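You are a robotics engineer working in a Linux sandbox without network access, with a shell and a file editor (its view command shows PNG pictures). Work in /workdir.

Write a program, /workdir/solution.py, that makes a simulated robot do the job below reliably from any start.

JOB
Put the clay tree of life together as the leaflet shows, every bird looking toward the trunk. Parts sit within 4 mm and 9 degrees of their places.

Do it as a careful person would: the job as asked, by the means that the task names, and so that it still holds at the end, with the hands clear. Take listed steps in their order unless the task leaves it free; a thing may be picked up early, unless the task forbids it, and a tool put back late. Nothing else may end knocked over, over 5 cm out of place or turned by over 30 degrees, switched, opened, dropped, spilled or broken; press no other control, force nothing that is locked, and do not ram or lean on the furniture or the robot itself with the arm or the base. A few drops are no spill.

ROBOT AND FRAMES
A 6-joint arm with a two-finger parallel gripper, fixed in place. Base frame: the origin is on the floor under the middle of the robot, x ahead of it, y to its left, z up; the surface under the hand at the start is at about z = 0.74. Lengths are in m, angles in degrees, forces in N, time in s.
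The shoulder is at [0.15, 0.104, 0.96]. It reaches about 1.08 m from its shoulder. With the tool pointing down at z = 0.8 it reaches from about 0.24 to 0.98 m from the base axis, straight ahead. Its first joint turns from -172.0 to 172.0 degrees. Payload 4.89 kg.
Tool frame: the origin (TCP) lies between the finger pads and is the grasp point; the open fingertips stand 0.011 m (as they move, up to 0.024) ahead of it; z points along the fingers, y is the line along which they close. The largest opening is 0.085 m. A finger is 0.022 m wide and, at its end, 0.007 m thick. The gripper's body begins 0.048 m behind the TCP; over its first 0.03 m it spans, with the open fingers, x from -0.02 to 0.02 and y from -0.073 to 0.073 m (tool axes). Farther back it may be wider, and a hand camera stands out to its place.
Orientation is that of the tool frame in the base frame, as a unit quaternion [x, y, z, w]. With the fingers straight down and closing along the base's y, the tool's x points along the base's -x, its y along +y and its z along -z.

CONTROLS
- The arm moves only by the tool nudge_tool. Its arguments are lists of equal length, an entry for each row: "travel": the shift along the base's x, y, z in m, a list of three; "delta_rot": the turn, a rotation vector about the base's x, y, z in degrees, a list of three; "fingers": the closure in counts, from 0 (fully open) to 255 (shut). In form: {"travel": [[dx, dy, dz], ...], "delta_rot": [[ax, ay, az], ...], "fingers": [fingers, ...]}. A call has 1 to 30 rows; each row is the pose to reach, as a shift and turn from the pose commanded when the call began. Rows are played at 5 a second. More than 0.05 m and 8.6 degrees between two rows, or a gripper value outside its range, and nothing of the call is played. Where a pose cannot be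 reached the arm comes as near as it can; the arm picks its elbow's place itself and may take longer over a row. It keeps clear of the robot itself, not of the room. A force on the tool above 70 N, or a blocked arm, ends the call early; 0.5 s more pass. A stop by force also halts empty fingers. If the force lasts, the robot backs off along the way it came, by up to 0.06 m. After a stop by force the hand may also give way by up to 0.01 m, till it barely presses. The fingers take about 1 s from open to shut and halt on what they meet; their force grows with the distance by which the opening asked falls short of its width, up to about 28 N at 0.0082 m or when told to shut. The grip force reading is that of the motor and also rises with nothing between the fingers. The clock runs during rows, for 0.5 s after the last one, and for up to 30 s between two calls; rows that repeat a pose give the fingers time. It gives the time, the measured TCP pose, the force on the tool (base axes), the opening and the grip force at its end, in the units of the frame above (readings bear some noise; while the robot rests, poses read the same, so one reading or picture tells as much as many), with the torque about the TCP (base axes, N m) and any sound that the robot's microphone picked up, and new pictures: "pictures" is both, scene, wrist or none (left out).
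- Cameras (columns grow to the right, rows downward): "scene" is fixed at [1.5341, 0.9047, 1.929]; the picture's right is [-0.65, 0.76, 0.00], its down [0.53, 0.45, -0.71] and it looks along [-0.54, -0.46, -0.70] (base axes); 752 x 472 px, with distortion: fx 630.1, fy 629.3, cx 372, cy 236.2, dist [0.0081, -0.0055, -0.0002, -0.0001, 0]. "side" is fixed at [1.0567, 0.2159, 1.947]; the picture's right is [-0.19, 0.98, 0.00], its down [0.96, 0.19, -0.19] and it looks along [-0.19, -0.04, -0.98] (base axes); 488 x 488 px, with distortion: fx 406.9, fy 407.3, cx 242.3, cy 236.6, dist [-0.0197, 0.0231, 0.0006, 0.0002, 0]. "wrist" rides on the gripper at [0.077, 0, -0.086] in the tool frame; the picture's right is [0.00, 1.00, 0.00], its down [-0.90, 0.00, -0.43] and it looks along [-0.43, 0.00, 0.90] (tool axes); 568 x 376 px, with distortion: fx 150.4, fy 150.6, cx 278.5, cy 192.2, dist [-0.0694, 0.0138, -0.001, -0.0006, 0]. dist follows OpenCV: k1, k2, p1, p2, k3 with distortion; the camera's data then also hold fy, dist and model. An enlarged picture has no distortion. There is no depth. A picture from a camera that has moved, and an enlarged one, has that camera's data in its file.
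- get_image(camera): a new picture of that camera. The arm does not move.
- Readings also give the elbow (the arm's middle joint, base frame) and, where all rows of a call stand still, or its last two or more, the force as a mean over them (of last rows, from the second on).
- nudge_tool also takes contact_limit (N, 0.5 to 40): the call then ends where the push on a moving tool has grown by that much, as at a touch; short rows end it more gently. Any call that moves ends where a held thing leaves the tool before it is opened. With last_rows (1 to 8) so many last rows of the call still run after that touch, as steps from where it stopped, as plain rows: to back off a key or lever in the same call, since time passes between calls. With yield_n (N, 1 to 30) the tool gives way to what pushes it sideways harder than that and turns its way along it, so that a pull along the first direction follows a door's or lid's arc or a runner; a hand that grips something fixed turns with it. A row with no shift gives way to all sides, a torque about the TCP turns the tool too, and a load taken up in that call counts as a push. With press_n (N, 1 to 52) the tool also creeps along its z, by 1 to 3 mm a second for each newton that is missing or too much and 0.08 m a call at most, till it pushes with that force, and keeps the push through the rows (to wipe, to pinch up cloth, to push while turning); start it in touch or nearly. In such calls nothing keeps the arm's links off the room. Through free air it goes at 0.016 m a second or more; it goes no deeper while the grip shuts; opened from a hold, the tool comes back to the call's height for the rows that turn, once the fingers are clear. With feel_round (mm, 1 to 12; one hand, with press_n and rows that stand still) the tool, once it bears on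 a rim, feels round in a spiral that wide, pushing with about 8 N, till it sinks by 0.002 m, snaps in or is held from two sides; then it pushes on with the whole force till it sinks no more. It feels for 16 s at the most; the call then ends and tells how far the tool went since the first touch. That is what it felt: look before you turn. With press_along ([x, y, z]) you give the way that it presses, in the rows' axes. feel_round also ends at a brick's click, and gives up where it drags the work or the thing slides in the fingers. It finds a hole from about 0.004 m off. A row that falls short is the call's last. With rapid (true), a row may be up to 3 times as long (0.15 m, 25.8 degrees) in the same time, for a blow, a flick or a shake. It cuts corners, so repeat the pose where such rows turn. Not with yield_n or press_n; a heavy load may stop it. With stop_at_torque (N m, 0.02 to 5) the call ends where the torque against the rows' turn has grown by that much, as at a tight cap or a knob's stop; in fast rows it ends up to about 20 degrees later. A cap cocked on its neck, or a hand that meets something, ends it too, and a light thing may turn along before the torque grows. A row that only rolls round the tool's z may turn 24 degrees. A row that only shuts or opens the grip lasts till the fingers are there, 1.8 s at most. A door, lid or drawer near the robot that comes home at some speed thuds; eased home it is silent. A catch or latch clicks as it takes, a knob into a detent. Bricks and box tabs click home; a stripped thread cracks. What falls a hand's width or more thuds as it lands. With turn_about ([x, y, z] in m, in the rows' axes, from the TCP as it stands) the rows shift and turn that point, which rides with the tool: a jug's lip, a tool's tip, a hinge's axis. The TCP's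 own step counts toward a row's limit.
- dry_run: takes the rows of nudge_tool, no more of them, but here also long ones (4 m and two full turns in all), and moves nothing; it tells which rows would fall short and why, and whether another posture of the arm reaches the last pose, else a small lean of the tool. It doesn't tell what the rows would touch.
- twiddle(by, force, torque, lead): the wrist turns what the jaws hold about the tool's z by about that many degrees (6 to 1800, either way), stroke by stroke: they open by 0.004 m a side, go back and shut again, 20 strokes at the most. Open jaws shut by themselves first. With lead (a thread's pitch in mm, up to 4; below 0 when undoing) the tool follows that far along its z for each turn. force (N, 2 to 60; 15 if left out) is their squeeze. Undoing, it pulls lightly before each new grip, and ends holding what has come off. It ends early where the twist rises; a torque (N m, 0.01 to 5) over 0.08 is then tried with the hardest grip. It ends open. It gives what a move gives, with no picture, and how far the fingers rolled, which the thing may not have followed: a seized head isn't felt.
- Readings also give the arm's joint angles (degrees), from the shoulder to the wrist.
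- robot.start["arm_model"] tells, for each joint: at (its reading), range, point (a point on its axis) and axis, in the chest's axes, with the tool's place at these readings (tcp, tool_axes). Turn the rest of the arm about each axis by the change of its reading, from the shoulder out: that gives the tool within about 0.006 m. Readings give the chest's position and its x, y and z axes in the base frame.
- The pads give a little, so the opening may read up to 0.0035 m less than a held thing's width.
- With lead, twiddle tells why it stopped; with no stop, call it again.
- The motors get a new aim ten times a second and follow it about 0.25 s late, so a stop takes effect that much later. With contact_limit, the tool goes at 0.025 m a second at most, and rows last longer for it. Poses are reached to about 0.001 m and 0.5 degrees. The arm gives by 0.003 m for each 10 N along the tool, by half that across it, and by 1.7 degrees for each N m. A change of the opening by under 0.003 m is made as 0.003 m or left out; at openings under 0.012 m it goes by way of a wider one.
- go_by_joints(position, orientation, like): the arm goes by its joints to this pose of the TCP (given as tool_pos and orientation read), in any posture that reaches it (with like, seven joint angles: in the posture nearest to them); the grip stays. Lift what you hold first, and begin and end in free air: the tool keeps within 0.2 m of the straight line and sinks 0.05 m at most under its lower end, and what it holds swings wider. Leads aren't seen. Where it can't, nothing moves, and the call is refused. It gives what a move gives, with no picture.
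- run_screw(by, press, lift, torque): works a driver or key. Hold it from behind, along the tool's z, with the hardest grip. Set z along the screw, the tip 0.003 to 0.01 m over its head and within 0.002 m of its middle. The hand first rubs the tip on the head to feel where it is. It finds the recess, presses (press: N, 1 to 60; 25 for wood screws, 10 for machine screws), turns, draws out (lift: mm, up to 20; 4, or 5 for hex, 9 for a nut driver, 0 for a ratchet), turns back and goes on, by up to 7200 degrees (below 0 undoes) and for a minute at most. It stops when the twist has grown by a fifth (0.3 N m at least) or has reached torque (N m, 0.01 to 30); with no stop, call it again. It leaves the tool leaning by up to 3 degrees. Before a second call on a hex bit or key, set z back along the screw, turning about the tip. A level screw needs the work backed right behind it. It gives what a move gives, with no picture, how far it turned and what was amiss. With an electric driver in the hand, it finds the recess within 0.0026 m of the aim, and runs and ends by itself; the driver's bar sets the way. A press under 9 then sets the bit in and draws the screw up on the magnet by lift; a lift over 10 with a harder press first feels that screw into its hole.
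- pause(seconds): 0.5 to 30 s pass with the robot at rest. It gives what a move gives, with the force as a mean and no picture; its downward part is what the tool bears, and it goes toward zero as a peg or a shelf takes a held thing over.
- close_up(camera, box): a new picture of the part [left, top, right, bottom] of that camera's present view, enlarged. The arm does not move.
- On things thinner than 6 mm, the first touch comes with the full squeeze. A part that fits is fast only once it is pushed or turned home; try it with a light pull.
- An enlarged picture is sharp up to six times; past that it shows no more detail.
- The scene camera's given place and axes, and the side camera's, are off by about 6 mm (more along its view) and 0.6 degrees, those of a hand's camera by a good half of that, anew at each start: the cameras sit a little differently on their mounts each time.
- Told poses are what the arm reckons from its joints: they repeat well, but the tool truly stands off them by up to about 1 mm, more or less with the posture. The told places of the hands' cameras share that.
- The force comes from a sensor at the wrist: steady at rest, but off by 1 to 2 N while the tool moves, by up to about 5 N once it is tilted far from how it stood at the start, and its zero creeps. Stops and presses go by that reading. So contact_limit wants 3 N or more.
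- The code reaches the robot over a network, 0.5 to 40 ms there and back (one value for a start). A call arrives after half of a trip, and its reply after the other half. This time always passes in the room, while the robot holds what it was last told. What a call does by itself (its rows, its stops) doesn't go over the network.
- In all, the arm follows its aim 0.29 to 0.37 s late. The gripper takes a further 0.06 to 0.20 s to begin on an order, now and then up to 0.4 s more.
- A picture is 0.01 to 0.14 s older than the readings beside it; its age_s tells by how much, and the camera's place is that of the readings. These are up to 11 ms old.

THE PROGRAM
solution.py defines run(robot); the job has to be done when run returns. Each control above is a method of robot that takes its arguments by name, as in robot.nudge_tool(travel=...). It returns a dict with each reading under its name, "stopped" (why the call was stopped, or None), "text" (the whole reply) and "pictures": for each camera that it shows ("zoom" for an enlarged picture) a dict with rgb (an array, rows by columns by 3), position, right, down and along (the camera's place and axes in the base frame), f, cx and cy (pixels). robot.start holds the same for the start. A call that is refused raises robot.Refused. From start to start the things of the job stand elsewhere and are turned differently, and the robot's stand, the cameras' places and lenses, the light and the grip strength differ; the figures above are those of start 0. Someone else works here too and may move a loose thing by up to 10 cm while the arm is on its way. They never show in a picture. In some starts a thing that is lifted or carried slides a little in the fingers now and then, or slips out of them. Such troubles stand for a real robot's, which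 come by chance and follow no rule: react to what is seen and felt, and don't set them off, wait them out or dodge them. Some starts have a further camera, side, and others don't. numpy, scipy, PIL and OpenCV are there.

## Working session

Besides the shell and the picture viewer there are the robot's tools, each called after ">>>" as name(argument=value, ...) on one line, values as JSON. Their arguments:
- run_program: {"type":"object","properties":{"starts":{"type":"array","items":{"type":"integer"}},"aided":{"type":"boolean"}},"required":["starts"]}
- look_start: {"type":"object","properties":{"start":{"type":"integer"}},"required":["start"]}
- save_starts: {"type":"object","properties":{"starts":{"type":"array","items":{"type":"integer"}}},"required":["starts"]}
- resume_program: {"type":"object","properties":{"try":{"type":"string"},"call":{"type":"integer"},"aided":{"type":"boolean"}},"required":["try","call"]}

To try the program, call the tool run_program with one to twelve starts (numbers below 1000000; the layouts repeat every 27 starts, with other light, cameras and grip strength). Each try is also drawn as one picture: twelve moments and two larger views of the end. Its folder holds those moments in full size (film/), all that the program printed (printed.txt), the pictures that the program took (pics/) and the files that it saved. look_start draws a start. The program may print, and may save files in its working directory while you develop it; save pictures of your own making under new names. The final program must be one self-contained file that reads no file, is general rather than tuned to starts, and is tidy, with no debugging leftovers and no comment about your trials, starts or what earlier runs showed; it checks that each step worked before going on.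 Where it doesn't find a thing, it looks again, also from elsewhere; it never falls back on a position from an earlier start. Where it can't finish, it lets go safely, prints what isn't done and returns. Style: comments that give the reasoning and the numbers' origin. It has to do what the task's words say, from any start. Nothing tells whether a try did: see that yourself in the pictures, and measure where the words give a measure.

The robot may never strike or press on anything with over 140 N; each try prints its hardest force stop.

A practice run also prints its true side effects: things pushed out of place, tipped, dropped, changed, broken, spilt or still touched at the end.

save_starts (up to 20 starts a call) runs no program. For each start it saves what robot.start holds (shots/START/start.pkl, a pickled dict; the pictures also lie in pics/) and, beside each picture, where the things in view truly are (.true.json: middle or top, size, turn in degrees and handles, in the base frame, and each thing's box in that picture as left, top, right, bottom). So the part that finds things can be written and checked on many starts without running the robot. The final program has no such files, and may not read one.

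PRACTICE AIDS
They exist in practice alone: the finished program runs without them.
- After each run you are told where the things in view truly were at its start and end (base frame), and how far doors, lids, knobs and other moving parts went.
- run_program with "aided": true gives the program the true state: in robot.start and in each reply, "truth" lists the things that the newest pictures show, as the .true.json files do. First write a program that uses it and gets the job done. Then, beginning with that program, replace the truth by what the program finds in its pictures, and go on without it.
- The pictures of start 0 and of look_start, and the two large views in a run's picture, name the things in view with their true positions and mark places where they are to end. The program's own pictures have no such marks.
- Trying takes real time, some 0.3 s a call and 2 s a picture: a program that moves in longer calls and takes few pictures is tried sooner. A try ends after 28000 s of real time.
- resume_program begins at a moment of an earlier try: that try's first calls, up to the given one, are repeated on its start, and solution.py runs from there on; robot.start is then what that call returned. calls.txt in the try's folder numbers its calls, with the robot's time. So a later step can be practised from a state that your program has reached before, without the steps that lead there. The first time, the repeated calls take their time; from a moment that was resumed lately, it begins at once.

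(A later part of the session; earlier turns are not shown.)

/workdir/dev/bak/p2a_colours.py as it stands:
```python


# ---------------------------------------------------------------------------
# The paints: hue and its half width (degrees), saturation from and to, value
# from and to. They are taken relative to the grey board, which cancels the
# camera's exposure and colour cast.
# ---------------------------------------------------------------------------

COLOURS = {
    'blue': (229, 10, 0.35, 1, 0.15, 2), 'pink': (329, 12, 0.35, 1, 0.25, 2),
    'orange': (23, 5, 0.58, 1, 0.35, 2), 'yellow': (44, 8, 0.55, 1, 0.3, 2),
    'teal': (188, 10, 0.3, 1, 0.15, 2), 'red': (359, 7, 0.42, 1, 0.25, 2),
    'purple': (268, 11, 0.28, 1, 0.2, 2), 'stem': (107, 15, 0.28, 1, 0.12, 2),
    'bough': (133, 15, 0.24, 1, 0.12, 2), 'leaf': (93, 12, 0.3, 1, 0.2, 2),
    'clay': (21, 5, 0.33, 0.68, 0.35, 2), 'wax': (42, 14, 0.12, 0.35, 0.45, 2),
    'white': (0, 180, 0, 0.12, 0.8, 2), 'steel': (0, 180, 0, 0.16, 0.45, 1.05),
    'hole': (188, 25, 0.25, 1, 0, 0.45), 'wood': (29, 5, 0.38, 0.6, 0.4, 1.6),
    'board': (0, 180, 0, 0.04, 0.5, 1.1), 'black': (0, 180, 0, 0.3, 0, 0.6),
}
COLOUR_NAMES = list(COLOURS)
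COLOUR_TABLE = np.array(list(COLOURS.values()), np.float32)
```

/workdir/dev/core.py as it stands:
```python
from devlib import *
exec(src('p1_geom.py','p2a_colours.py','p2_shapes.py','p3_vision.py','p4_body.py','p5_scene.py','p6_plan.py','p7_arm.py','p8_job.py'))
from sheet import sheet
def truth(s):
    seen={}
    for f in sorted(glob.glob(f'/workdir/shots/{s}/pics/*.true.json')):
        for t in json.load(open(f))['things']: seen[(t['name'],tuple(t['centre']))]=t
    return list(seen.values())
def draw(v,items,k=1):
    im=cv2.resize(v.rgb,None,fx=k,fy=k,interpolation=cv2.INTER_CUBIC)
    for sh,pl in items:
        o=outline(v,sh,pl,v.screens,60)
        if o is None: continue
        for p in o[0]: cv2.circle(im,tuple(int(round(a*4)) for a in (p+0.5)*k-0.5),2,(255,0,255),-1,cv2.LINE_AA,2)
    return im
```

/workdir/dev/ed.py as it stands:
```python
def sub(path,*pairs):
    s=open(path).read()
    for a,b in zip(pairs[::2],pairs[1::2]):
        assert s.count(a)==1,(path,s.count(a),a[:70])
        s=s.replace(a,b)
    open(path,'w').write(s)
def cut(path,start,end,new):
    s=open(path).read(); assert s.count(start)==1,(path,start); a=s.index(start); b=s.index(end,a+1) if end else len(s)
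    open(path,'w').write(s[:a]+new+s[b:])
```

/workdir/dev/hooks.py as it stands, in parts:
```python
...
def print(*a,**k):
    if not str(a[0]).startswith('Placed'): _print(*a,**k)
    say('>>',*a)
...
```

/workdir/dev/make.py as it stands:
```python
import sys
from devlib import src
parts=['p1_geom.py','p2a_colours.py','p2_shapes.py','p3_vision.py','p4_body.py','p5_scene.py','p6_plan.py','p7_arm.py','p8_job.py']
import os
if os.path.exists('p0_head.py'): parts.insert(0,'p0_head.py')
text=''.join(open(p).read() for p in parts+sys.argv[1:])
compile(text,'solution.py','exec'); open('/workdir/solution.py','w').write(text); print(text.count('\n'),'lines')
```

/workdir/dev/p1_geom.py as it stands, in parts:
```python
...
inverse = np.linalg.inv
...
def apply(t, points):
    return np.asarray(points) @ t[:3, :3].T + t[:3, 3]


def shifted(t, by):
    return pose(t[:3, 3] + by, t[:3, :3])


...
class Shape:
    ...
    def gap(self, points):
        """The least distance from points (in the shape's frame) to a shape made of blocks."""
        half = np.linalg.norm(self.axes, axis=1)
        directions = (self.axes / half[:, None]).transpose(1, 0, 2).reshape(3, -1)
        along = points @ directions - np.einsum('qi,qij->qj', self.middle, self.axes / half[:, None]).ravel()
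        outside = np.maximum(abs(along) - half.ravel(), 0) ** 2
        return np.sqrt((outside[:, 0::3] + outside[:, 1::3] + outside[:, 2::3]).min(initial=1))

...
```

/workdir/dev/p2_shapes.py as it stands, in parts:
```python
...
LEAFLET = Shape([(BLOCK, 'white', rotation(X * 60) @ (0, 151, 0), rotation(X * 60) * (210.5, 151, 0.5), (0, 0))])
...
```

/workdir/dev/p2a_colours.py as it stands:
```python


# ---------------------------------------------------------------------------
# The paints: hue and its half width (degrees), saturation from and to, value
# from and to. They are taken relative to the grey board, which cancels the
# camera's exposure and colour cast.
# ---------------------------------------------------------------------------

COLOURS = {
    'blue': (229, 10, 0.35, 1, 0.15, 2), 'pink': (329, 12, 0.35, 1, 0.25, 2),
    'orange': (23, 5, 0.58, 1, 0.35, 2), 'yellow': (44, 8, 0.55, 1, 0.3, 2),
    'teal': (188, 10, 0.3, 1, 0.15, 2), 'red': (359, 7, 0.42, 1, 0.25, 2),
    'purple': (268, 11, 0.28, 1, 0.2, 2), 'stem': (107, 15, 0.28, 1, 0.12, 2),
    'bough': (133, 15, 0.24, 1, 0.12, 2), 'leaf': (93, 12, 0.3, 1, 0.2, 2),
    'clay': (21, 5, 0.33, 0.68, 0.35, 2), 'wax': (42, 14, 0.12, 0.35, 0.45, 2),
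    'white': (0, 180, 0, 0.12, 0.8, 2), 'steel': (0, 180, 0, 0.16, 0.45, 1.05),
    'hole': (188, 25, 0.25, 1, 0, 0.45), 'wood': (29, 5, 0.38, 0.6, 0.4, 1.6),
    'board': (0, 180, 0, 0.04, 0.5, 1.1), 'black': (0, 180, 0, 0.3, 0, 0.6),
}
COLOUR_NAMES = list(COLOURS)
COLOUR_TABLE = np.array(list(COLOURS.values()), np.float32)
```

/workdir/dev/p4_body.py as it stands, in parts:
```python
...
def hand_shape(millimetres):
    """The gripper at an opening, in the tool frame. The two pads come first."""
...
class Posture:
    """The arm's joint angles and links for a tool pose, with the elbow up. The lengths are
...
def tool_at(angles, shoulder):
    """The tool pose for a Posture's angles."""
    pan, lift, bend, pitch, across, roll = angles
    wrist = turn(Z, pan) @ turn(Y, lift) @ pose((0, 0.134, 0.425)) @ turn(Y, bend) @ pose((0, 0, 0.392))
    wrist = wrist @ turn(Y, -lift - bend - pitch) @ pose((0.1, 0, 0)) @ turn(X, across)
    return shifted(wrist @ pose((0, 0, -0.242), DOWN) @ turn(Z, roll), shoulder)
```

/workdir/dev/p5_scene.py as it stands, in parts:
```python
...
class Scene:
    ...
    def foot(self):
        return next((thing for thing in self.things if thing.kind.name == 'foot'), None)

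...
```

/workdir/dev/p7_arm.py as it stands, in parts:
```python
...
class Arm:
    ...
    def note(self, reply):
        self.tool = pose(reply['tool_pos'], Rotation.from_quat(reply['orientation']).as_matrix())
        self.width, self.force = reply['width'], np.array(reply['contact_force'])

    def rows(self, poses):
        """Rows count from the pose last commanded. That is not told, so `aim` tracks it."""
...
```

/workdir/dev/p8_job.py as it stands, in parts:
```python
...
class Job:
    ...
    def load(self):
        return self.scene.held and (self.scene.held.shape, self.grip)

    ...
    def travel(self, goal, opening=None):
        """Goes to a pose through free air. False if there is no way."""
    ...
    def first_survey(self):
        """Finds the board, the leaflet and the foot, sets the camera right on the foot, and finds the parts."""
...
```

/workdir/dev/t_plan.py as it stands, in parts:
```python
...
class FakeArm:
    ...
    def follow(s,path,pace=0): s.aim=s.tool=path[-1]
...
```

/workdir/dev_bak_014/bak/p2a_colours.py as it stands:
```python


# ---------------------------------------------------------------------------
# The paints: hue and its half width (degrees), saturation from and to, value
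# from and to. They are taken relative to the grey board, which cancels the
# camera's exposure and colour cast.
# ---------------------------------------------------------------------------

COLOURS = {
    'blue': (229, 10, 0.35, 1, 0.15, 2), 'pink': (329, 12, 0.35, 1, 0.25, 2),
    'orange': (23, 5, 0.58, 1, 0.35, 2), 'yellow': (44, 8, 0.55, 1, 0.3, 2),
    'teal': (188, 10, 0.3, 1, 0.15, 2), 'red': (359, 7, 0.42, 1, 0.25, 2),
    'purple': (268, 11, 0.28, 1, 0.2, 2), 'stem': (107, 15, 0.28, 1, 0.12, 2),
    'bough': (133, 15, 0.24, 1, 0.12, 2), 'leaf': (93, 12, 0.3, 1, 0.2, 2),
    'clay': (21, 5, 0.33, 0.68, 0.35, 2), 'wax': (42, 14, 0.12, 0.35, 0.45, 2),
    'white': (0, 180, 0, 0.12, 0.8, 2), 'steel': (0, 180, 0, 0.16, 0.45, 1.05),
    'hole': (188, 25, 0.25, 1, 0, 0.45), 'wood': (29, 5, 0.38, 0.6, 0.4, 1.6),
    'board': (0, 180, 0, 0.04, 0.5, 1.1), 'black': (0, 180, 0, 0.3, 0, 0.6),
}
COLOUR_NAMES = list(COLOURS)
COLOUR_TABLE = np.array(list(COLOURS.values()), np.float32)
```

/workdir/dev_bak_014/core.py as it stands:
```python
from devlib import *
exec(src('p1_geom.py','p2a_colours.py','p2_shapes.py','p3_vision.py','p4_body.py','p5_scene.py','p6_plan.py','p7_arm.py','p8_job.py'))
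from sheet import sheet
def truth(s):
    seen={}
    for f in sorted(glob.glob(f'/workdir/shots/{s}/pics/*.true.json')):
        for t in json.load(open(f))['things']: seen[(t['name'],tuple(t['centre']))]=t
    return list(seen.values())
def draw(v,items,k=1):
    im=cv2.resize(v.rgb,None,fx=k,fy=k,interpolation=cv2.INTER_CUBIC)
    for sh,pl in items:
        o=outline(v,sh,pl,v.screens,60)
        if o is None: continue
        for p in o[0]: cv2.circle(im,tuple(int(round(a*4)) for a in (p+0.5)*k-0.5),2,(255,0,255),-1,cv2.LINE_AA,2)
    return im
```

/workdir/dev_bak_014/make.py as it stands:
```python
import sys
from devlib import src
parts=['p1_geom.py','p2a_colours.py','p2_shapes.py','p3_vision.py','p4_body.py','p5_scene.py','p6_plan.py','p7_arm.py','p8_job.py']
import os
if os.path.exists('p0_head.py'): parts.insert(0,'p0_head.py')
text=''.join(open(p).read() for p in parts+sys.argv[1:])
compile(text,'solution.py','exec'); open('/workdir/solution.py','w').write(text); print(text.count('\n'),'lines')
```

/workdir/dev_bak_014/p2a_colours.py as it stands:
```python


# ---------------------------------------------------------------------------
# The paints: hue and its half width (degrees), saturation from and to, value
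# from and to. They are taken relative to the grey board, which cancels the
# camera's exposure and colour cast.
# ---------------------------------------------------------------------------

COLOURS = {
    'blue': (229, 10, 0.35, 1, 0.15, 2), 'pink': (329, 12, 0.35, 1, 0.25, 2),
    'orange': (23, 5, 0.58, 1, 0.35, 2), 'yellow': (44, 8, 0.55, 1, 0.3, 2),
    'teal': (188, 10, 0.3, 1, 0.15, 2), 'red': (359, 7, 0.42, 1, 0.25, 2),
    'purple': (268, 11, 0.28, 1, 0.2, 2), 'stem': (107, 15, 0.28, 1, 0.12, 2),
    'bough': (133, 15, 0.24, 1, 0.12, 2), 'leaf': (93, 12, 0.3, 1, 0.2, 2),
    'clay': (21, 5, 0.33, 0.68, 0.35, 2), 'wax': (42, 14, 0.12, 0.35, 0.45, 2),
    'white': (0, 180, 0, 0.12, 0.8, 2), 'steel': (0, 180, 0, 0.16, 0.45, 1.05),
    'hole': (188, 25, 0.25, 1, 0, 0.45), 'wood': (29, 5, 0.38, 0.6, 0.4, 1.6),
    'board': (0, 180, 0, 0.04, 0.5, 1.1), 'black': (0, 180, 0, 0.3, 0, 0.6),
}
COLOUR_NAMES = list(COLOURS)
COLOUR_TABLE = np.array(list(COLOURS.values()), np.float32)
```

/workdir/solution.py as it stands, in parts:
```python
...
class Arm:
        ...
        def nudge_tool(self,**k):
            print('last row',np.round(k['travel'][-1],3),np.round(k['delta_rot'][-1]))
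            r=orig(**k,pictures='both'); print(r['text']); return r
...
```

```bash
cd /workdir/dev; export OMP_NUM_THREADS=1 OPENBLAS_NUM_THREADS=1; pkill -f t_plan; cat > probe_links.py <<'E'

def run(robot):
    J=Job(robot); J.survey=lambda v:None; J.first_survey(); arm=J.arm; sc=J.scene; SH=arm.shoulder
    print('foot',sc.foot.place[:3,3],'leaflet',np.round(apply(sc.leaflet,[[-0.21,0.151,0.2615],[0.21,0.151,0.2615]]),4))
    edge=apply(sc.leaflet,np.c_[np.linspace(-0.2105,0.2105,200),np.full(200,0.151),np.full(200,0.2615)])
    def dist(p):
        out=[]
        for (a,b) in ((p.links[0]+p.links[1])/2,p.links[2],p.links[3]):
            q=edge-a; s=np.clip(q@(b-a)/np.sum((b-a)**2),0,1); d=np.linalg.norm(q-s[:,None]*(b-a),axis=1); i=d.argmin(); out.append((d[i],s[i]))
        return out
    for pan,bend,pitch in PLAN:
        lift=40
        while min(d-r for (d,s),r in zip(dist(Posture(tool_at((pan,lift,bend,pitch,0,0),SH),SH)),(0.075,0.072,0.062)))>0: lift+=0.1
        t=tool_at((pan,lift,bend,pitch,0,0),SH)
        if t[2,3]<0.87: print('low',pan,bend,t[2,3]); continue
        if not J.travel(tool_at((pan,lift-8,bend,pitch,0,0),SH)): print('no way',pan,bend); continue
        arm.follow([t],0.01); arm.has_leant=True; log=[]
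        for k in range(1,22):
            t=tool_at((pan,lift+0.22*k,bend,pitch,0,0),SH)
            r=robot.nudge_tool(**arm.rows([t,t])); arm.note(r); arm.aim=t
            dz=(arm.tool[2,3]-t[2,3])*1000; lean=[l for l in r['text'].splitlines() if 'leant' in l]
            log.append(round(float(dz),1))
            if lean or dz>2.5: break
        print(pan,bend,'lift',round(lift+0.22*k,1),[(round(d*1000,1),round(float(s),2)) for d,s in dist(Posture(arm.tool,SH))],log[-5:],lean)
        arm.aim=arm.tool; arm.follow([tool_at((pan,lift-10,bend,pitch,0,0),SH)],0.02)
E
python - <<'E'
from core import *
D=pickle.load(open('scenes.pkl','rb')); SH=np.array([0.06,0,0.96]); lf=D[12][1]
edge=apply(lf,np.c_[np.linspace(-0.2105,0.2105,200),np.full(200,0.151),np.full(200,0.2615)])
def dist(p):
    out=[]
    for (a,b) in ((p.links[0]+p.links[1])/2,p.links[2],p.links[3]):
        q=edge-a; s=np.clip(q@(b-a)/np.sum((b-a)**2),0,1); d=np.linalg.norm(q-s[:,None]*(b-a),axis=1); i=d.argmin(); out.append((d[i],s[i]))
    return out
for pan in (0,12,25,35,42,48):
  for bend in (22,35,50,65,80):
    lift=40;pitch=75
    while min(d-r for (d,s),r in zip(dist(Posture(tool_at((pan,lift,bend,pitch,0,0),SH),SH)),(0.06,0.06,0.042)))>0 and lift<95: lift+=0.2
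    t=tool_at((pan,lift,bend,pitch,0,0),SH);p=Posture(t,SH)
    print(pan,bend,round(lift),[(round(d*1000),round(float(s),2)) for d,s in dist(p)],np.round(t[:3,3],2),round(p.links[4,0,2],2))
E
```

```text
0 22 74 [(59, 0.88), (79, 0.56), (93, 0.0)] [1.12 0.13 1.07] 1.04
0 35 74 [(59, 0.88), (79, 0.56), (93, 0.0)] [1.1  0.13 0.98] 0.95
0 50 74 [(59, 0.88), (79, 0.56), (93, 0.03)] [1.05 0.13 0.89] 0.86
0 65 74 [(59, 0.88), (79, 0.56), (88, 0.08)] [0.99 0.13 0.82] 0.78
0 80 74 [(59, 0.88), (79, 0.56), (79, 0.13)] [0.9  0.13 0.76] 0.72
12 22 75 [(60, 0.96), (62, 1.0), (67, 0.0)] [1.07 0.35 1.05] 1.02
12 35 75 [(60, 0.96), (62, 1.0), (67, 0.0)] [1.05 0.35 0.96] 0.93
12 50 75 [(60, 0.96), (62, 1.0), (66, 0.04)] [1.   0.34 0.87] 0.84
12 65 75 [(60, 0.96), (62, 1.0), (60, 0.08)] [0.93 0.32 0.8 ] 0.77
12 80 75 [(60, 0.96), (62, 1.0), (50, 0.12)] [0.85 0.3  0.74] 0.71
25 22 76 [(83, 1.0), (59, 0.0), (57, 0.04)] [0.96 0.57 1.05] 1.01
25 35 76 [(83, 1.0), (59, 0.0), (53, 0.07)] [0.94 0.56 0.96] 0.93
25 50 76 [(83, 1.0), (59, 0.0), (44, 0.11)] [0.9  0.54 0.87] 0.83
25 65 73 [(99, 1.0), (76, 0.0), (42, 0.17)] [0.84 0.51 0.82] 0.79
25 80 67 [(144, 1.0), (122, 0.0), (42, 0.3)] [0.79 0.49 0.83] 0.8
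35 22 77 [(125, 1.0), (61, 0.0), (42, 0.15)] [0.85 0.72 1.03] 0.99
35 35 75 [(134, 1.0), (74, 0.0), (42, 0.19)] [0.83 0.71 0.97] 0.94
35 50 72 [(151, 1.0), (97, 0.0), (41, 0.26)] [0.8  0.68 0.92] 0.89
35 65 66 [(183, 1.0), (136, 0.0), (42, 0.37)] [0.76 0.65 0.9 ] 0.87
35 80 58 [(242, 1.0), (199, 0.0), (42, 0.54)] [0.71 0.62 0.93] 0.9
42 22 76 [(170, 1.0), (87, 0.0), (41, 0.27)] [0.76 0.81 1.04] 1.01
42 35 73 [(183, 1.0), (106, 0.0), (41, 0.33)] [0.74 0.79 1.  ] 0.96
42 50 68 [(207, 1.0), (138, 0.0), (41, 0.42)] [0.71 0.77 0.97] 0.93
42 65 61 [(247, 1.0), (185, 0.0), (41, 0.55)] [0.68 0.73 0.96] 0.93
42 80 51 [(311, 0.97), (254, 0.0), (41, 0.74)] [0.63 0.69 1.  ] 0.97
48 22 75 [(211, 1.0), (116, 0.0), (40, 0.43)] [0.67 0.88 1.05] 1.02
48 35 71 [(228, 1.0), (140, 0.0), (42, 0.5)] [0.66 0.86 1.02] 0.99
48 50 65 [(257, 1.0), (177, 0.0), (41, 0.61)] [0.63 0.83 1.01] 0.97
48 65 57 [(304, 1.0), (231, 0.0), (42, 0.76)] [0.6  0.79 1.02] 0.99
48 80 46 [(367, 0.86), (301, 0.0), (41, 0.96)] [0.55 0.75 1.06] 1.02
```

```bash
cd /workdir/dev; echo "PLAN=[(0,24,70),(12,24,70),(25,24,70),(25,35,70),(35,24,70),(35,35,70),(42,24,70),(42,35,70),(42,50,70),(48,35,70),(48,50,70),(48,65,70)]" >> probe_links.py; python make.py probe_links.py
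```

```text
2202 lines
```

>>> run_program(starts=[12])

```text
start 12: the program crashed; ended at 50 s after 33 calls; force stops 0; side effects: tl leaflet is still touched; picture: runs/021_start12/film.png
truly, at the start (base frame, m): tree foot middle [0.737, 0.267, 0.781], turned 90.0 degrees; short trunk piece middle [0.917, 0.33, 0.783], turned 27.0 degrees; long bough middle [0.654, 0.012, 0.775], turned 90.0 degrees; clay flower middle [0.711, 0.019, 0.774], turned -87.0 degrees; clay bird middle [0.803, 0.026, 0.772], turned -74.0 degrees; candle cup middle [0.898, 0.136, 0.767], turned 117.0 degrees; short candle middle [0.862, 0.222, 0.785], turned 90.0 degrees; clay flower middle [0.791, -0.107, 0.774], turned -90.0 degrees; clay bird middle [0.851, -0.027, 0.772], turned 132.0 degrees; candle cup middle [0.847, 0.563, 0.767], turned -106.0 degrees; short candle middle [0.862, 0.312, 0.785], turned 90.0 degrees; tall trunk piece middle [0.874, 0.504, 0.791], turned -41.0 degrees; short bough middle [0.644, 0.577, 0.775], turned -143.0 degrees; clay flower middle [0.833, 0.635, 0.774], turned -105.0 degrees; clay bird middle [0.881, 0.396, 0.772], turned -120.0 degrees; clay flower middle [0.797, 0.542, 0.774], turned -170.0 degrees
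truly, at the end (base frame, m): tree foot middle [0.737, 0.267, 0.781], turned 90.0 degrees; short trunk piece middle [0.917, 0.33, 0.783], turned 27.0 degrees; long bough middle [0.654, 0.012, 0.775], turned 90.0 degrees; clay flower middle [0.711, 0.019, 0.774], turned -87.0 degrees; clay bird middle [0.803, 0.026, 0.772], turned -74.0 degrees; candle cup middle [0.898, 0.136, 0.767], turned 117.0 degrees; short candle middle [0.862, 0.222, 0.785], turned 90.0 degrees; clay flower middle [0.791, -0.107, 0.774], turned -90.0 degrees; clay bird middle [0.851, -0.027, 0.772], turned 132.0 degrees; candle cup middle [0.847, 0.563, 0.767], turned -106.0 degrees; short candle middle [0.862, 0.312, 0.785], turned 90.0 degrees; tall trunk piece middle [0.874, 0.504, 0.791], turned -41.0 degrees; short bough middle [0.644, 0.577, 0.775], turned -143.0 degrees; clay flower middle [0.833, 0.635, 0.774], turned -105.0 degrees; clay bird middle [0.881, 0.396, 0.772], turned -120.0 degrees; clay flower middle [0.797, 0.542, 0.774], turned -170.0 degrees
foot [0.7369117  0.26597853 0.75180733] leaflet [[0.4336 0.0564 1.0061]
 [0.4339 0.4764 1.0071]]
Traceback (most recent call last):
  File "solution.py", line 2193, in run
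    arm.follow([t],0.01); arm.has_leant=True; log=[]
    ~~~~~~~~~~^^^^^^^^^^
  File "solution.py", line 1530, in follow
    stopped = self.play(rows + rows[-1:] * (2 if end == legs[-1] else 0))
  File "solution.py", line 1516, in play
    raise Mishap('the arm touched something')
<run_path>.Mishap: the arm touched something
```

```bash
cd /workdir/dev; python - <<'E'
from ed import *
sub('probe_links.py','(0.075,0.072,0.062)','(0.105,0.095,0.075)','range(1,22)','range(1,40)',"arm.follow([t],0.01); arm.has_leant=True; log=[]","arm.has_leant=True; arm.follow([t],0.01); log=[]","J.survey=lambda v:None;","J.survey=lambda v:None; J.arm.has_leant=True;")
E
python make.py probe_links.py
```

```text
2202 lines
```

>>> run_program(starts=[12])

```text
start 12: the program ran to its end; ended at 410 s after 310 calls; force stops 0; side effects: none; picture: runs/022_start12/film.png
truly, at the start (base frame, m): tree foot middle [0.737, 0.267, 0.781], turned 90.0 degrees; short trunk piece middle [0.917, 0.33, 0.783], turned 27.0 degrees; long bough middle [0.654, 0.012, 0.775], turned 90.0 degrees; clay flower middle [0.711, 0.019, 0.774], turned -87.0 degrees; clay bird middle [0.803, 0.026, 0.772], turned -74.0 degrees; candle cup middle [0.898, 0.136, 0.767], turned 117.0 degrees; short candle middle [0.862, 0.222, 0.785], turned 90.0 degrees; clay flower middle [0.791, -0.107, 0.774], turned -90.0 degrees; clay bird middle [0.851, -0.027, 0.772], turned 132.0 degrees; candle cup middle [0.847, 0.563, 0.767], turned -106.0 degrees; short candle middle [0.862, 0.312, 0.785], turned 90.0 degrees; tall trunk piece middle [0.874, 0.504, 0.791], turned -41.0 degrees; short bough middle [0.644, 0.577, 0.775], turned -143.0 degrees; clay flower middle [0.833, 0.635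, 0.774], turned -105.0 degrees; clay bird middle [0.881, 0.396, 0.772], turned -120.0 degrees; clay flower middle [0.797, 0.542, 0.774], turned -170.0 degrees
truly, at the end (base frame, m): tree foot middle [0.737, 0.267, 0.781], turned 90.0 degrees; short trunk piece middle [0.917, 0.33, 0.783], turned 27.0 degrees; long bough middle [0.654, 0.012, 0.775], turned 90.0 degrees; clay flower middle [0.711, 0.019, 0.774], turned -87.0 degrees; clay bird middle [0.803, 0.026, 0.772], turned -74.0 degrees; candle cup middle [0.898, 0.136, 0.767], turned 117.0 degrees; short candle middle [0.862, 0.222, 0.785], turned 90.0 degrees; clay flower middle [0.791, -0.107, 0.774], turned -90.0 degrees; clay bird middle [0.851, -0.027, 0.772], turned 132.0 degrees; candle cup middle [0.847, 0.563, 0.767], turned -106.0 degrees; short candle middle [0.862, 0.312, 0.785], turned 90.0 degrees; tall trunk piece middle [0.874, 0.504, 0.791], turned -41.0 degrees; short bough middle [0.644, 0.577, 0.775], turned -143.0 degrees; clay flower middle [0.833, 0.635, 0.774], turned -105.0 degrees; clay bird middle [0.881, 0.396, 0.772], turned -120.0 degrees; clay flower middle [0.797, 0.542, 0.774], turned -170.0 degrees
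foot [0.73696133 0.26597988 0.75189504] leaflet [[0.4345 0.0571 1.0058]
 [0.433  0.4771 1.0065]]
0 24 lift 71.5 [(np.float64(76.8), 0.87), (np.float64(94.9), 0.99), (np.float64(107.0), 0.0)] [0.1, -0.1, 0.1, -0.1, 0.7] ['the upper arm leant on something, up to 9 N']
12 24 lift 72.5 [(np.float64(80.0), 0.95), (np.float64(82.1), 1.0), (np.float64(84.7), 0.0)] [0.1, 0.1, 0.5, 0.6, 0.7] ['the upper arm leant on something, up to 5 N']
25 24 lift 75.6 [(np.float64(84.2), 1.0), (np.float64(59.5), 0.0), (np.float64(57.7), 0.04)] [-0.2, -0.2, -0.5, 0.1, -0.2] ['the forearm leant on something, up to 8 N']
25 35 lift 74.8 [(np.float64(89.3), 1.0), (np.float64(65.2), 0.0), (np.float64(58.6), 0.08)] [-0.4, -0.6, -0.6, 0.0, 0.3] ['the forearm leant on something, up to 5 N']
35 24 lift 75.0 [(np.float64(133.9), 1.0), (np.float64(74.9), 0.0), (np.float64(55.6), 0.16)] [-0.6, -0.7, -0.8, -0.5, 0.4] ['the forearm leant on something, up to 14 N']
35 35 lift 73.4 [(np.float64(141.5), 1.0), (np.float64(85.4), 0.0), (np.float64(53.4), 0.21)] [-0.5, -0.4, -0.5, -0.3, 1.3] ['the forearm leant on something, up to 13 N']
42 24 lift 75.4 [(np.float64(173.3), 1.0), (np.float64(92.1), 0.0), (np.float64(43.3), 0.29)] [-0.7, -0.6, -0.7, -1.4, -0.7] ['the forearm leant on something, up to 6 N']
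42 35 lift 73.5 [(np.float64(180.1), 1.0), (np.float64(102.9), 0.0), (np.float64(37.4), 0.33)] [-0.4, -0.4, -0.5, -0.7, 0.3] ['the forearm leant on something, up to 6 N']
42 50 lift 68.9 [(np.float64(203.7), 1.0), (np.float64(134.1), 0.0), (np.float64(36.8), 0.41)] [0.3, 0.6, 0.5, 0.7, 1.8] ['the forearm leant on something, up to 9 N']
48 35 lift 71.6 [(np.float64(225.6), 1.0), (np.float64(136.3), 0.0), (np.float64(35.8), 0.49)] [-0.9, -0.8, -0.8, -0.5, 0.3] ['the forearm leant on something, up to 9 N']
48 50 lift 65.7 [(np.float64(254.5), 1.0), (np.float64(173.9), 0.0), (np.float64(36.4), 0.59)] [0.0, 1.0, 0.7, 0.6, 1.6] ['the forearm leant on something, up to 8 N']
48 65 lift 58.3 [(np.float64(294.5), 1.0), (np.float64(220.9), 0.0), (np.float64(30.8), 0.72)] [0.4, 0.5, 1.6, 0.8, 0.8] ['the forearm leant on something, up to 4 N']
```

```bash
cd /workdir/dev; cat > probe_links2.py <<'E'

def run(robot):
    J=Job(robot); J.survey=lambda v:None; J.arm.has_leant=True; J.first_survey(); arm=J.arm; sc=J.scene; SH=arm.shoulder
    edge=apply(sc.leaflet,np.c_[np.linspace(-0.2105,0.2105,140),np.full(140,0.151),np.full(140,0.2615)])
    face=apply(sc.leaflet,LEAFLET.points)
    R=np.array([0.06,0.06,0.04,0.044,0.044,0.042])
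    def dist(p,pts=edge):
        out=[]
        for (a,b) in ((p.links[0]+p.links[1])/2,*p.links[2:]):
            q=pts-a; s=np.clip(q@(b-a)/np.sum((b-a)**2),0,1); d=np.linalg.norm(q-s[:,None]*(b-a),axis=1); i=d.argmin(); out.append((d[i],s[i]))
        return np.array(out)
    rng=np.random.default_rng(1); got={}; hand=hand_shape(85)
    for _ in range(6000):
        a=np.array([rng.uniform(-25,55),rng.uniform(0,70),rng.uniform(25,140),rng.uniform(-30,65),rng.uniform(-35,35),180])
        a[5]=rng.choice([-150,150,90,-90]); t=tool_at(a,SH); p=Posture(t,SH)
        g=dist(p)[:,0]-R
        if not p.valid or not 0.02<g.min()<0.06: continue
        for k in range(40):
            t=shifted(t,-Z*0.003); p=Posture(t,SH); d=dist(p); g=d[:,0]-R
            if g.min()<0: break
        else: continue
        i=g.argmin(); key=(i,int(d[i,1]*(8 if i in(0,2) else 3.99)))
        if i==1 or (i==2 and d[i,1]<0.72) or key in got or not p.valid or np.sort(g)[1]<(0.004 if i>2 else 0.0): continue
        low=shifted(t,-Z*0.025)
        if apply(low,hand.corners)[:,2].min()<0.86 or hand.gap(apply(inverse(low),face))<0.02 or (dist(p,face)[:,0]-R).min()<-0.004: continue
        if Posture(shifted(t,Z*0.08),SH).valid and p.links[4:,:,2].min()>0.92: got[key]=t
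    out=[]
    for key,t in sorted(got.items()):
        if not J.travel(shifted(t,Z*0.075)): print('no way',key); continue
        arm.follow([shifted(t,Z*0.036)],0.01); lean=[]
        for k in range(34):
            u=shifted(t,Z*(0.036-0.0018*k)); r=robot.nudge_tool(**arm.rows([u])); arm.note(r); arm.aim=u
            lean=[l for l in r['text'].splitlines() if 'leant' in l]
            if lean or r['stopped']: break
        p=Posture(arm.tool,SH); d=dist(p); out.append((arm.tool,lean))
        print(int(key[0]),np.round(p.angles).astype(int).tolist(),[(j,round(float(x)*1000),round(float(s),2)) for j,(x,s) in enumerate(d) if x<0.1],k,lean and lean[0][4:].replace('leant on something, up to',''))
        arm.aim=arm.tool; arm.follow([shifted(t,Z*0.075)],0.02)
    import pickle; pickle.dump((sc.leaflet,out),open('contacts.pkl','wb'))
E
python make.py probe_links2.py
```

```text
2214 lines
```

>>> run_program(starts=[2,12])

```text
start 2: the program ran to its end; ended at 206 s after 173 calls; force stops 0; side effects: none; picture: runs/023_start2/film.png
truly, at the start (base frame, m): tree foot middle [0.628, 0.275, 0.781], turned 90.0 degrees; short trunk piece middle [0.783, 0.078, 0.783], turned 23.0 degrees; long bough middle [0.546, 0.02, 0.775], turned 90.0 degrees; clay flower middle [0.791, 0.305, 0.774], turned 177.0 degrees; clay bird middle [0.746, 0.137, 0.772], turned -78.0 degrees; candle cup middle [0.871, 0.215, 0.754], turned 78.0 degrees; short candle middle [0.753, 0.23, 0.785], turned 90.0 degrees; clay flower middle [0.743, -0.089, 0.774], turned 71.0 degrees; clay bird middle [0.637, 0.005, 0.772], turned -110.0 degrees; candle cup middle [0.809, 0.378, 0.767], turned -159.0 degrees; short candle middle [0.753, 0.32, 0.785], turned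 90.0 degrees; tall trunk piece middle [0.673, 0.112, 0.791], turned -158.0 degrees; short bough middle [0.572, 0.574, 0.775], turned -82.0 degrees; clay flower middle [0.802, 0.558, 0.774], turned -17.0 degrees; clay bird middle [0.659, 0.475, 0.772], turned 169.0 degrees; clay flower middle [0.771, 0.438, 0.774], turned -2.0 degrees
truly, at the end (base frame, m): tree foot middle [0.628, 0.275, 0.781], turned 90.0 degrees; short trunk piece middle [0.783, 0.078, 0.783], turned 23.0 degrees; long bough middle [0.546, 0.02, 0.775], turned 90.0 degrees; clay flower middle [0.791, 0.305, 0.774], turned 177.0 degrees; clay bird middle [0.746, 0.137, 0.772], turned -78.0 degrees; candle cup middle [0.871, 0.215, 0.754], turned 78.0 degrees; short candle middle [0.753, 0.23, 0.785], turned 90.0 degrees; clay flower middle [0.743, -0.089, 0.774], turned 71.0 degrees; clay bird middle [0.637, 0.005, 0.772], turned -110.0 degrees; candle cup middle [0.809, 0.378, 0.767], turned -159.0 degrees; short candle middle [0.753, 0.32, 0.785], turned 90.0 degrees; tall trunk piece middle [0.673, 0.112, 0.791], turned -158.0 degrees; short bough middle [0.572, 0.574, 0.775], turned -82.0 degrees; clay flower middle [0.802, 0.558, 0.774], turned -17.0 degrees; clay bird middle [0.659, 0.475, 0.772], turned 169.0 degrees; clay flower middle [0.771, 0.438, 0.774], turned -2.0 degrees
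0 [-9, 67, 44, 43, -26, -150] [(0, 53, 0.57)] 33 []
0 [26, 71, 33, 58, 19, 150] [(0, 69, 0.82)] 6 upper arm  12 N
3 [54, 21, 116, 59, 28, 90] [(2, 64, 1.0), (3, 61, 0.06)] 10 forearm  6 N
3 [55, 26, 108, 52, -15, 150] [(2, 63, 1.0), (3, 62, 0.29)] 10 forearm  10 N
3 [46, 28, 110, 45, 1, 150] [(2, 65, 1.0), (3, 37, 0.69), (4, 51, 0.12), (5, 80, 0.86)] 24 forearm  17 N
4 [49, 41, 88, 40, 28, 150] [(3, 57, 0.92), (4, 35, 0.0)] 29 forearm  7 N

start 12: the program ran to its end; ended at 185 s after 151 calls; force stops 0; side effects: none; picture: runs/023_start12/film.png
truly, at the start (base frame, m): tree foot middle [0.737, 0.267, 0.781], turned 90.0 degrees; short trunk piece middle [0.917, 0.33, 0.783], turned 27.0 degrees; long bough middle [0.654, 0.012, 0.775], turned 90.0 degrees; clay flower middle [0.711, 0.019, 0.774], turned -87.0 degrees; clay bird middle [0.803, 0.026, 0.772], turned -74.0 degrees; candle cup middle [0.898, 0.136, 0.767], turned 117.0 degrees; short candle middle [0.862, 0.222, 0.785], turned 90.0 degrees; clay flower middle [0.791, -0.107, 0.774], turned -90.0 degrees; clay bird middle [0.851, -0.027, 0.772], turned 132.0 degrees; candle cup middle [0.847, 0.563, 0.767], turned -106.0 degrees; short candle middle [0.862, 0.312, 0.785], turned 90.0 degrees; tall trunk piece middle [0.874, 0.504, 0.791], turned -41.0 degrees; short bough middle [0.644, 0.577, 0.775], turned -143.0 degrees; clay flower middle [0.833, 0.635, 0.774], turned -105.0 degrees; clay bird middle [0.881, 0.396, 0.772], turned -120.0 degrees; clay flower middle [0.797, 0.542, 0.774], turned -170.0 degrees
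truly, at the end (base frame, m): tree foot middle [0.737, 0.267, 0.781], turned 90.0 degrees; short trunk piece middle [0.917, 0.33, 0.783], turned 27.0 degrees; long bough middle [0.654, 0.012, 0.775], turned 90.0 degrees; clay flower middle [0.711, 0.019, 0.774], turned -87.0 degrees; clay bird middle [0.803, 0.026, 0.772], turned -74.0 degrees; candle cup middle [0.898, 0.136, 0.767], turned 117.0 degrees; short candle middle [0.862, 0.222, 0.785], turned 90.0 degrees; clay flower middle [0.791, -0.107, 0.774], turned -90.0 degrees; clay bird middle [0.851, -0.027, 0.772], turned 132.0 degrees; candle cup middle [0.847, 0.563, 0.767], turned -106.0 degrees; short candle middle [0.862, 0.312, 0.785], turned 90.0 degrees; tall trunk piece middle [0.874, 0.504, 0.791], turned -41.0 degrees; short bough middle [0.644, 0.577, 0.775], turned -143.0 degrees; clay flower middle [0.833, 0.635, 0.774], turned -105.0 degrees; clay bird middle [0.881, 0.396, 0.772], turned -120.0 degrees; clay flower middle [0.797, 0.542, 0.774], turned -170.0 degrees
0 [-11, 72, 33, 54, -6, -150] [(0, 66, 0.82)] 12 upper arm  6 N
3 [14, 16, 124, 54, 4, -90] [(2, 65, 1.0), (3, 63, 0.0), (4, 75, 0.01)] 9 forearm  7 N
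3 [45, 36, 92, 40, -21, -90] [(2, 61, 1.0), (3, 57, 0.41), (4, 89, 0.15)] 12 forearm  6 N
3 [32, 28, 106, 60, -26, 90] [(2, 62, 1.0), (3, 54, 0.58), (4, 57, 0.0)] 13 forearm  6 N
3 [42, 41, 87, 42, -24, 90] [(2, 67, 0.96), (3, 37, 0.76), (4, 45, 0.05)] 23 forearm  7 N
4 [-1, 18, 121, 47, 13, 90] [(2, 83, 1.0), (3, 62, 0.56), (4, 42, 0.0)] 22 forearm  9 N
```

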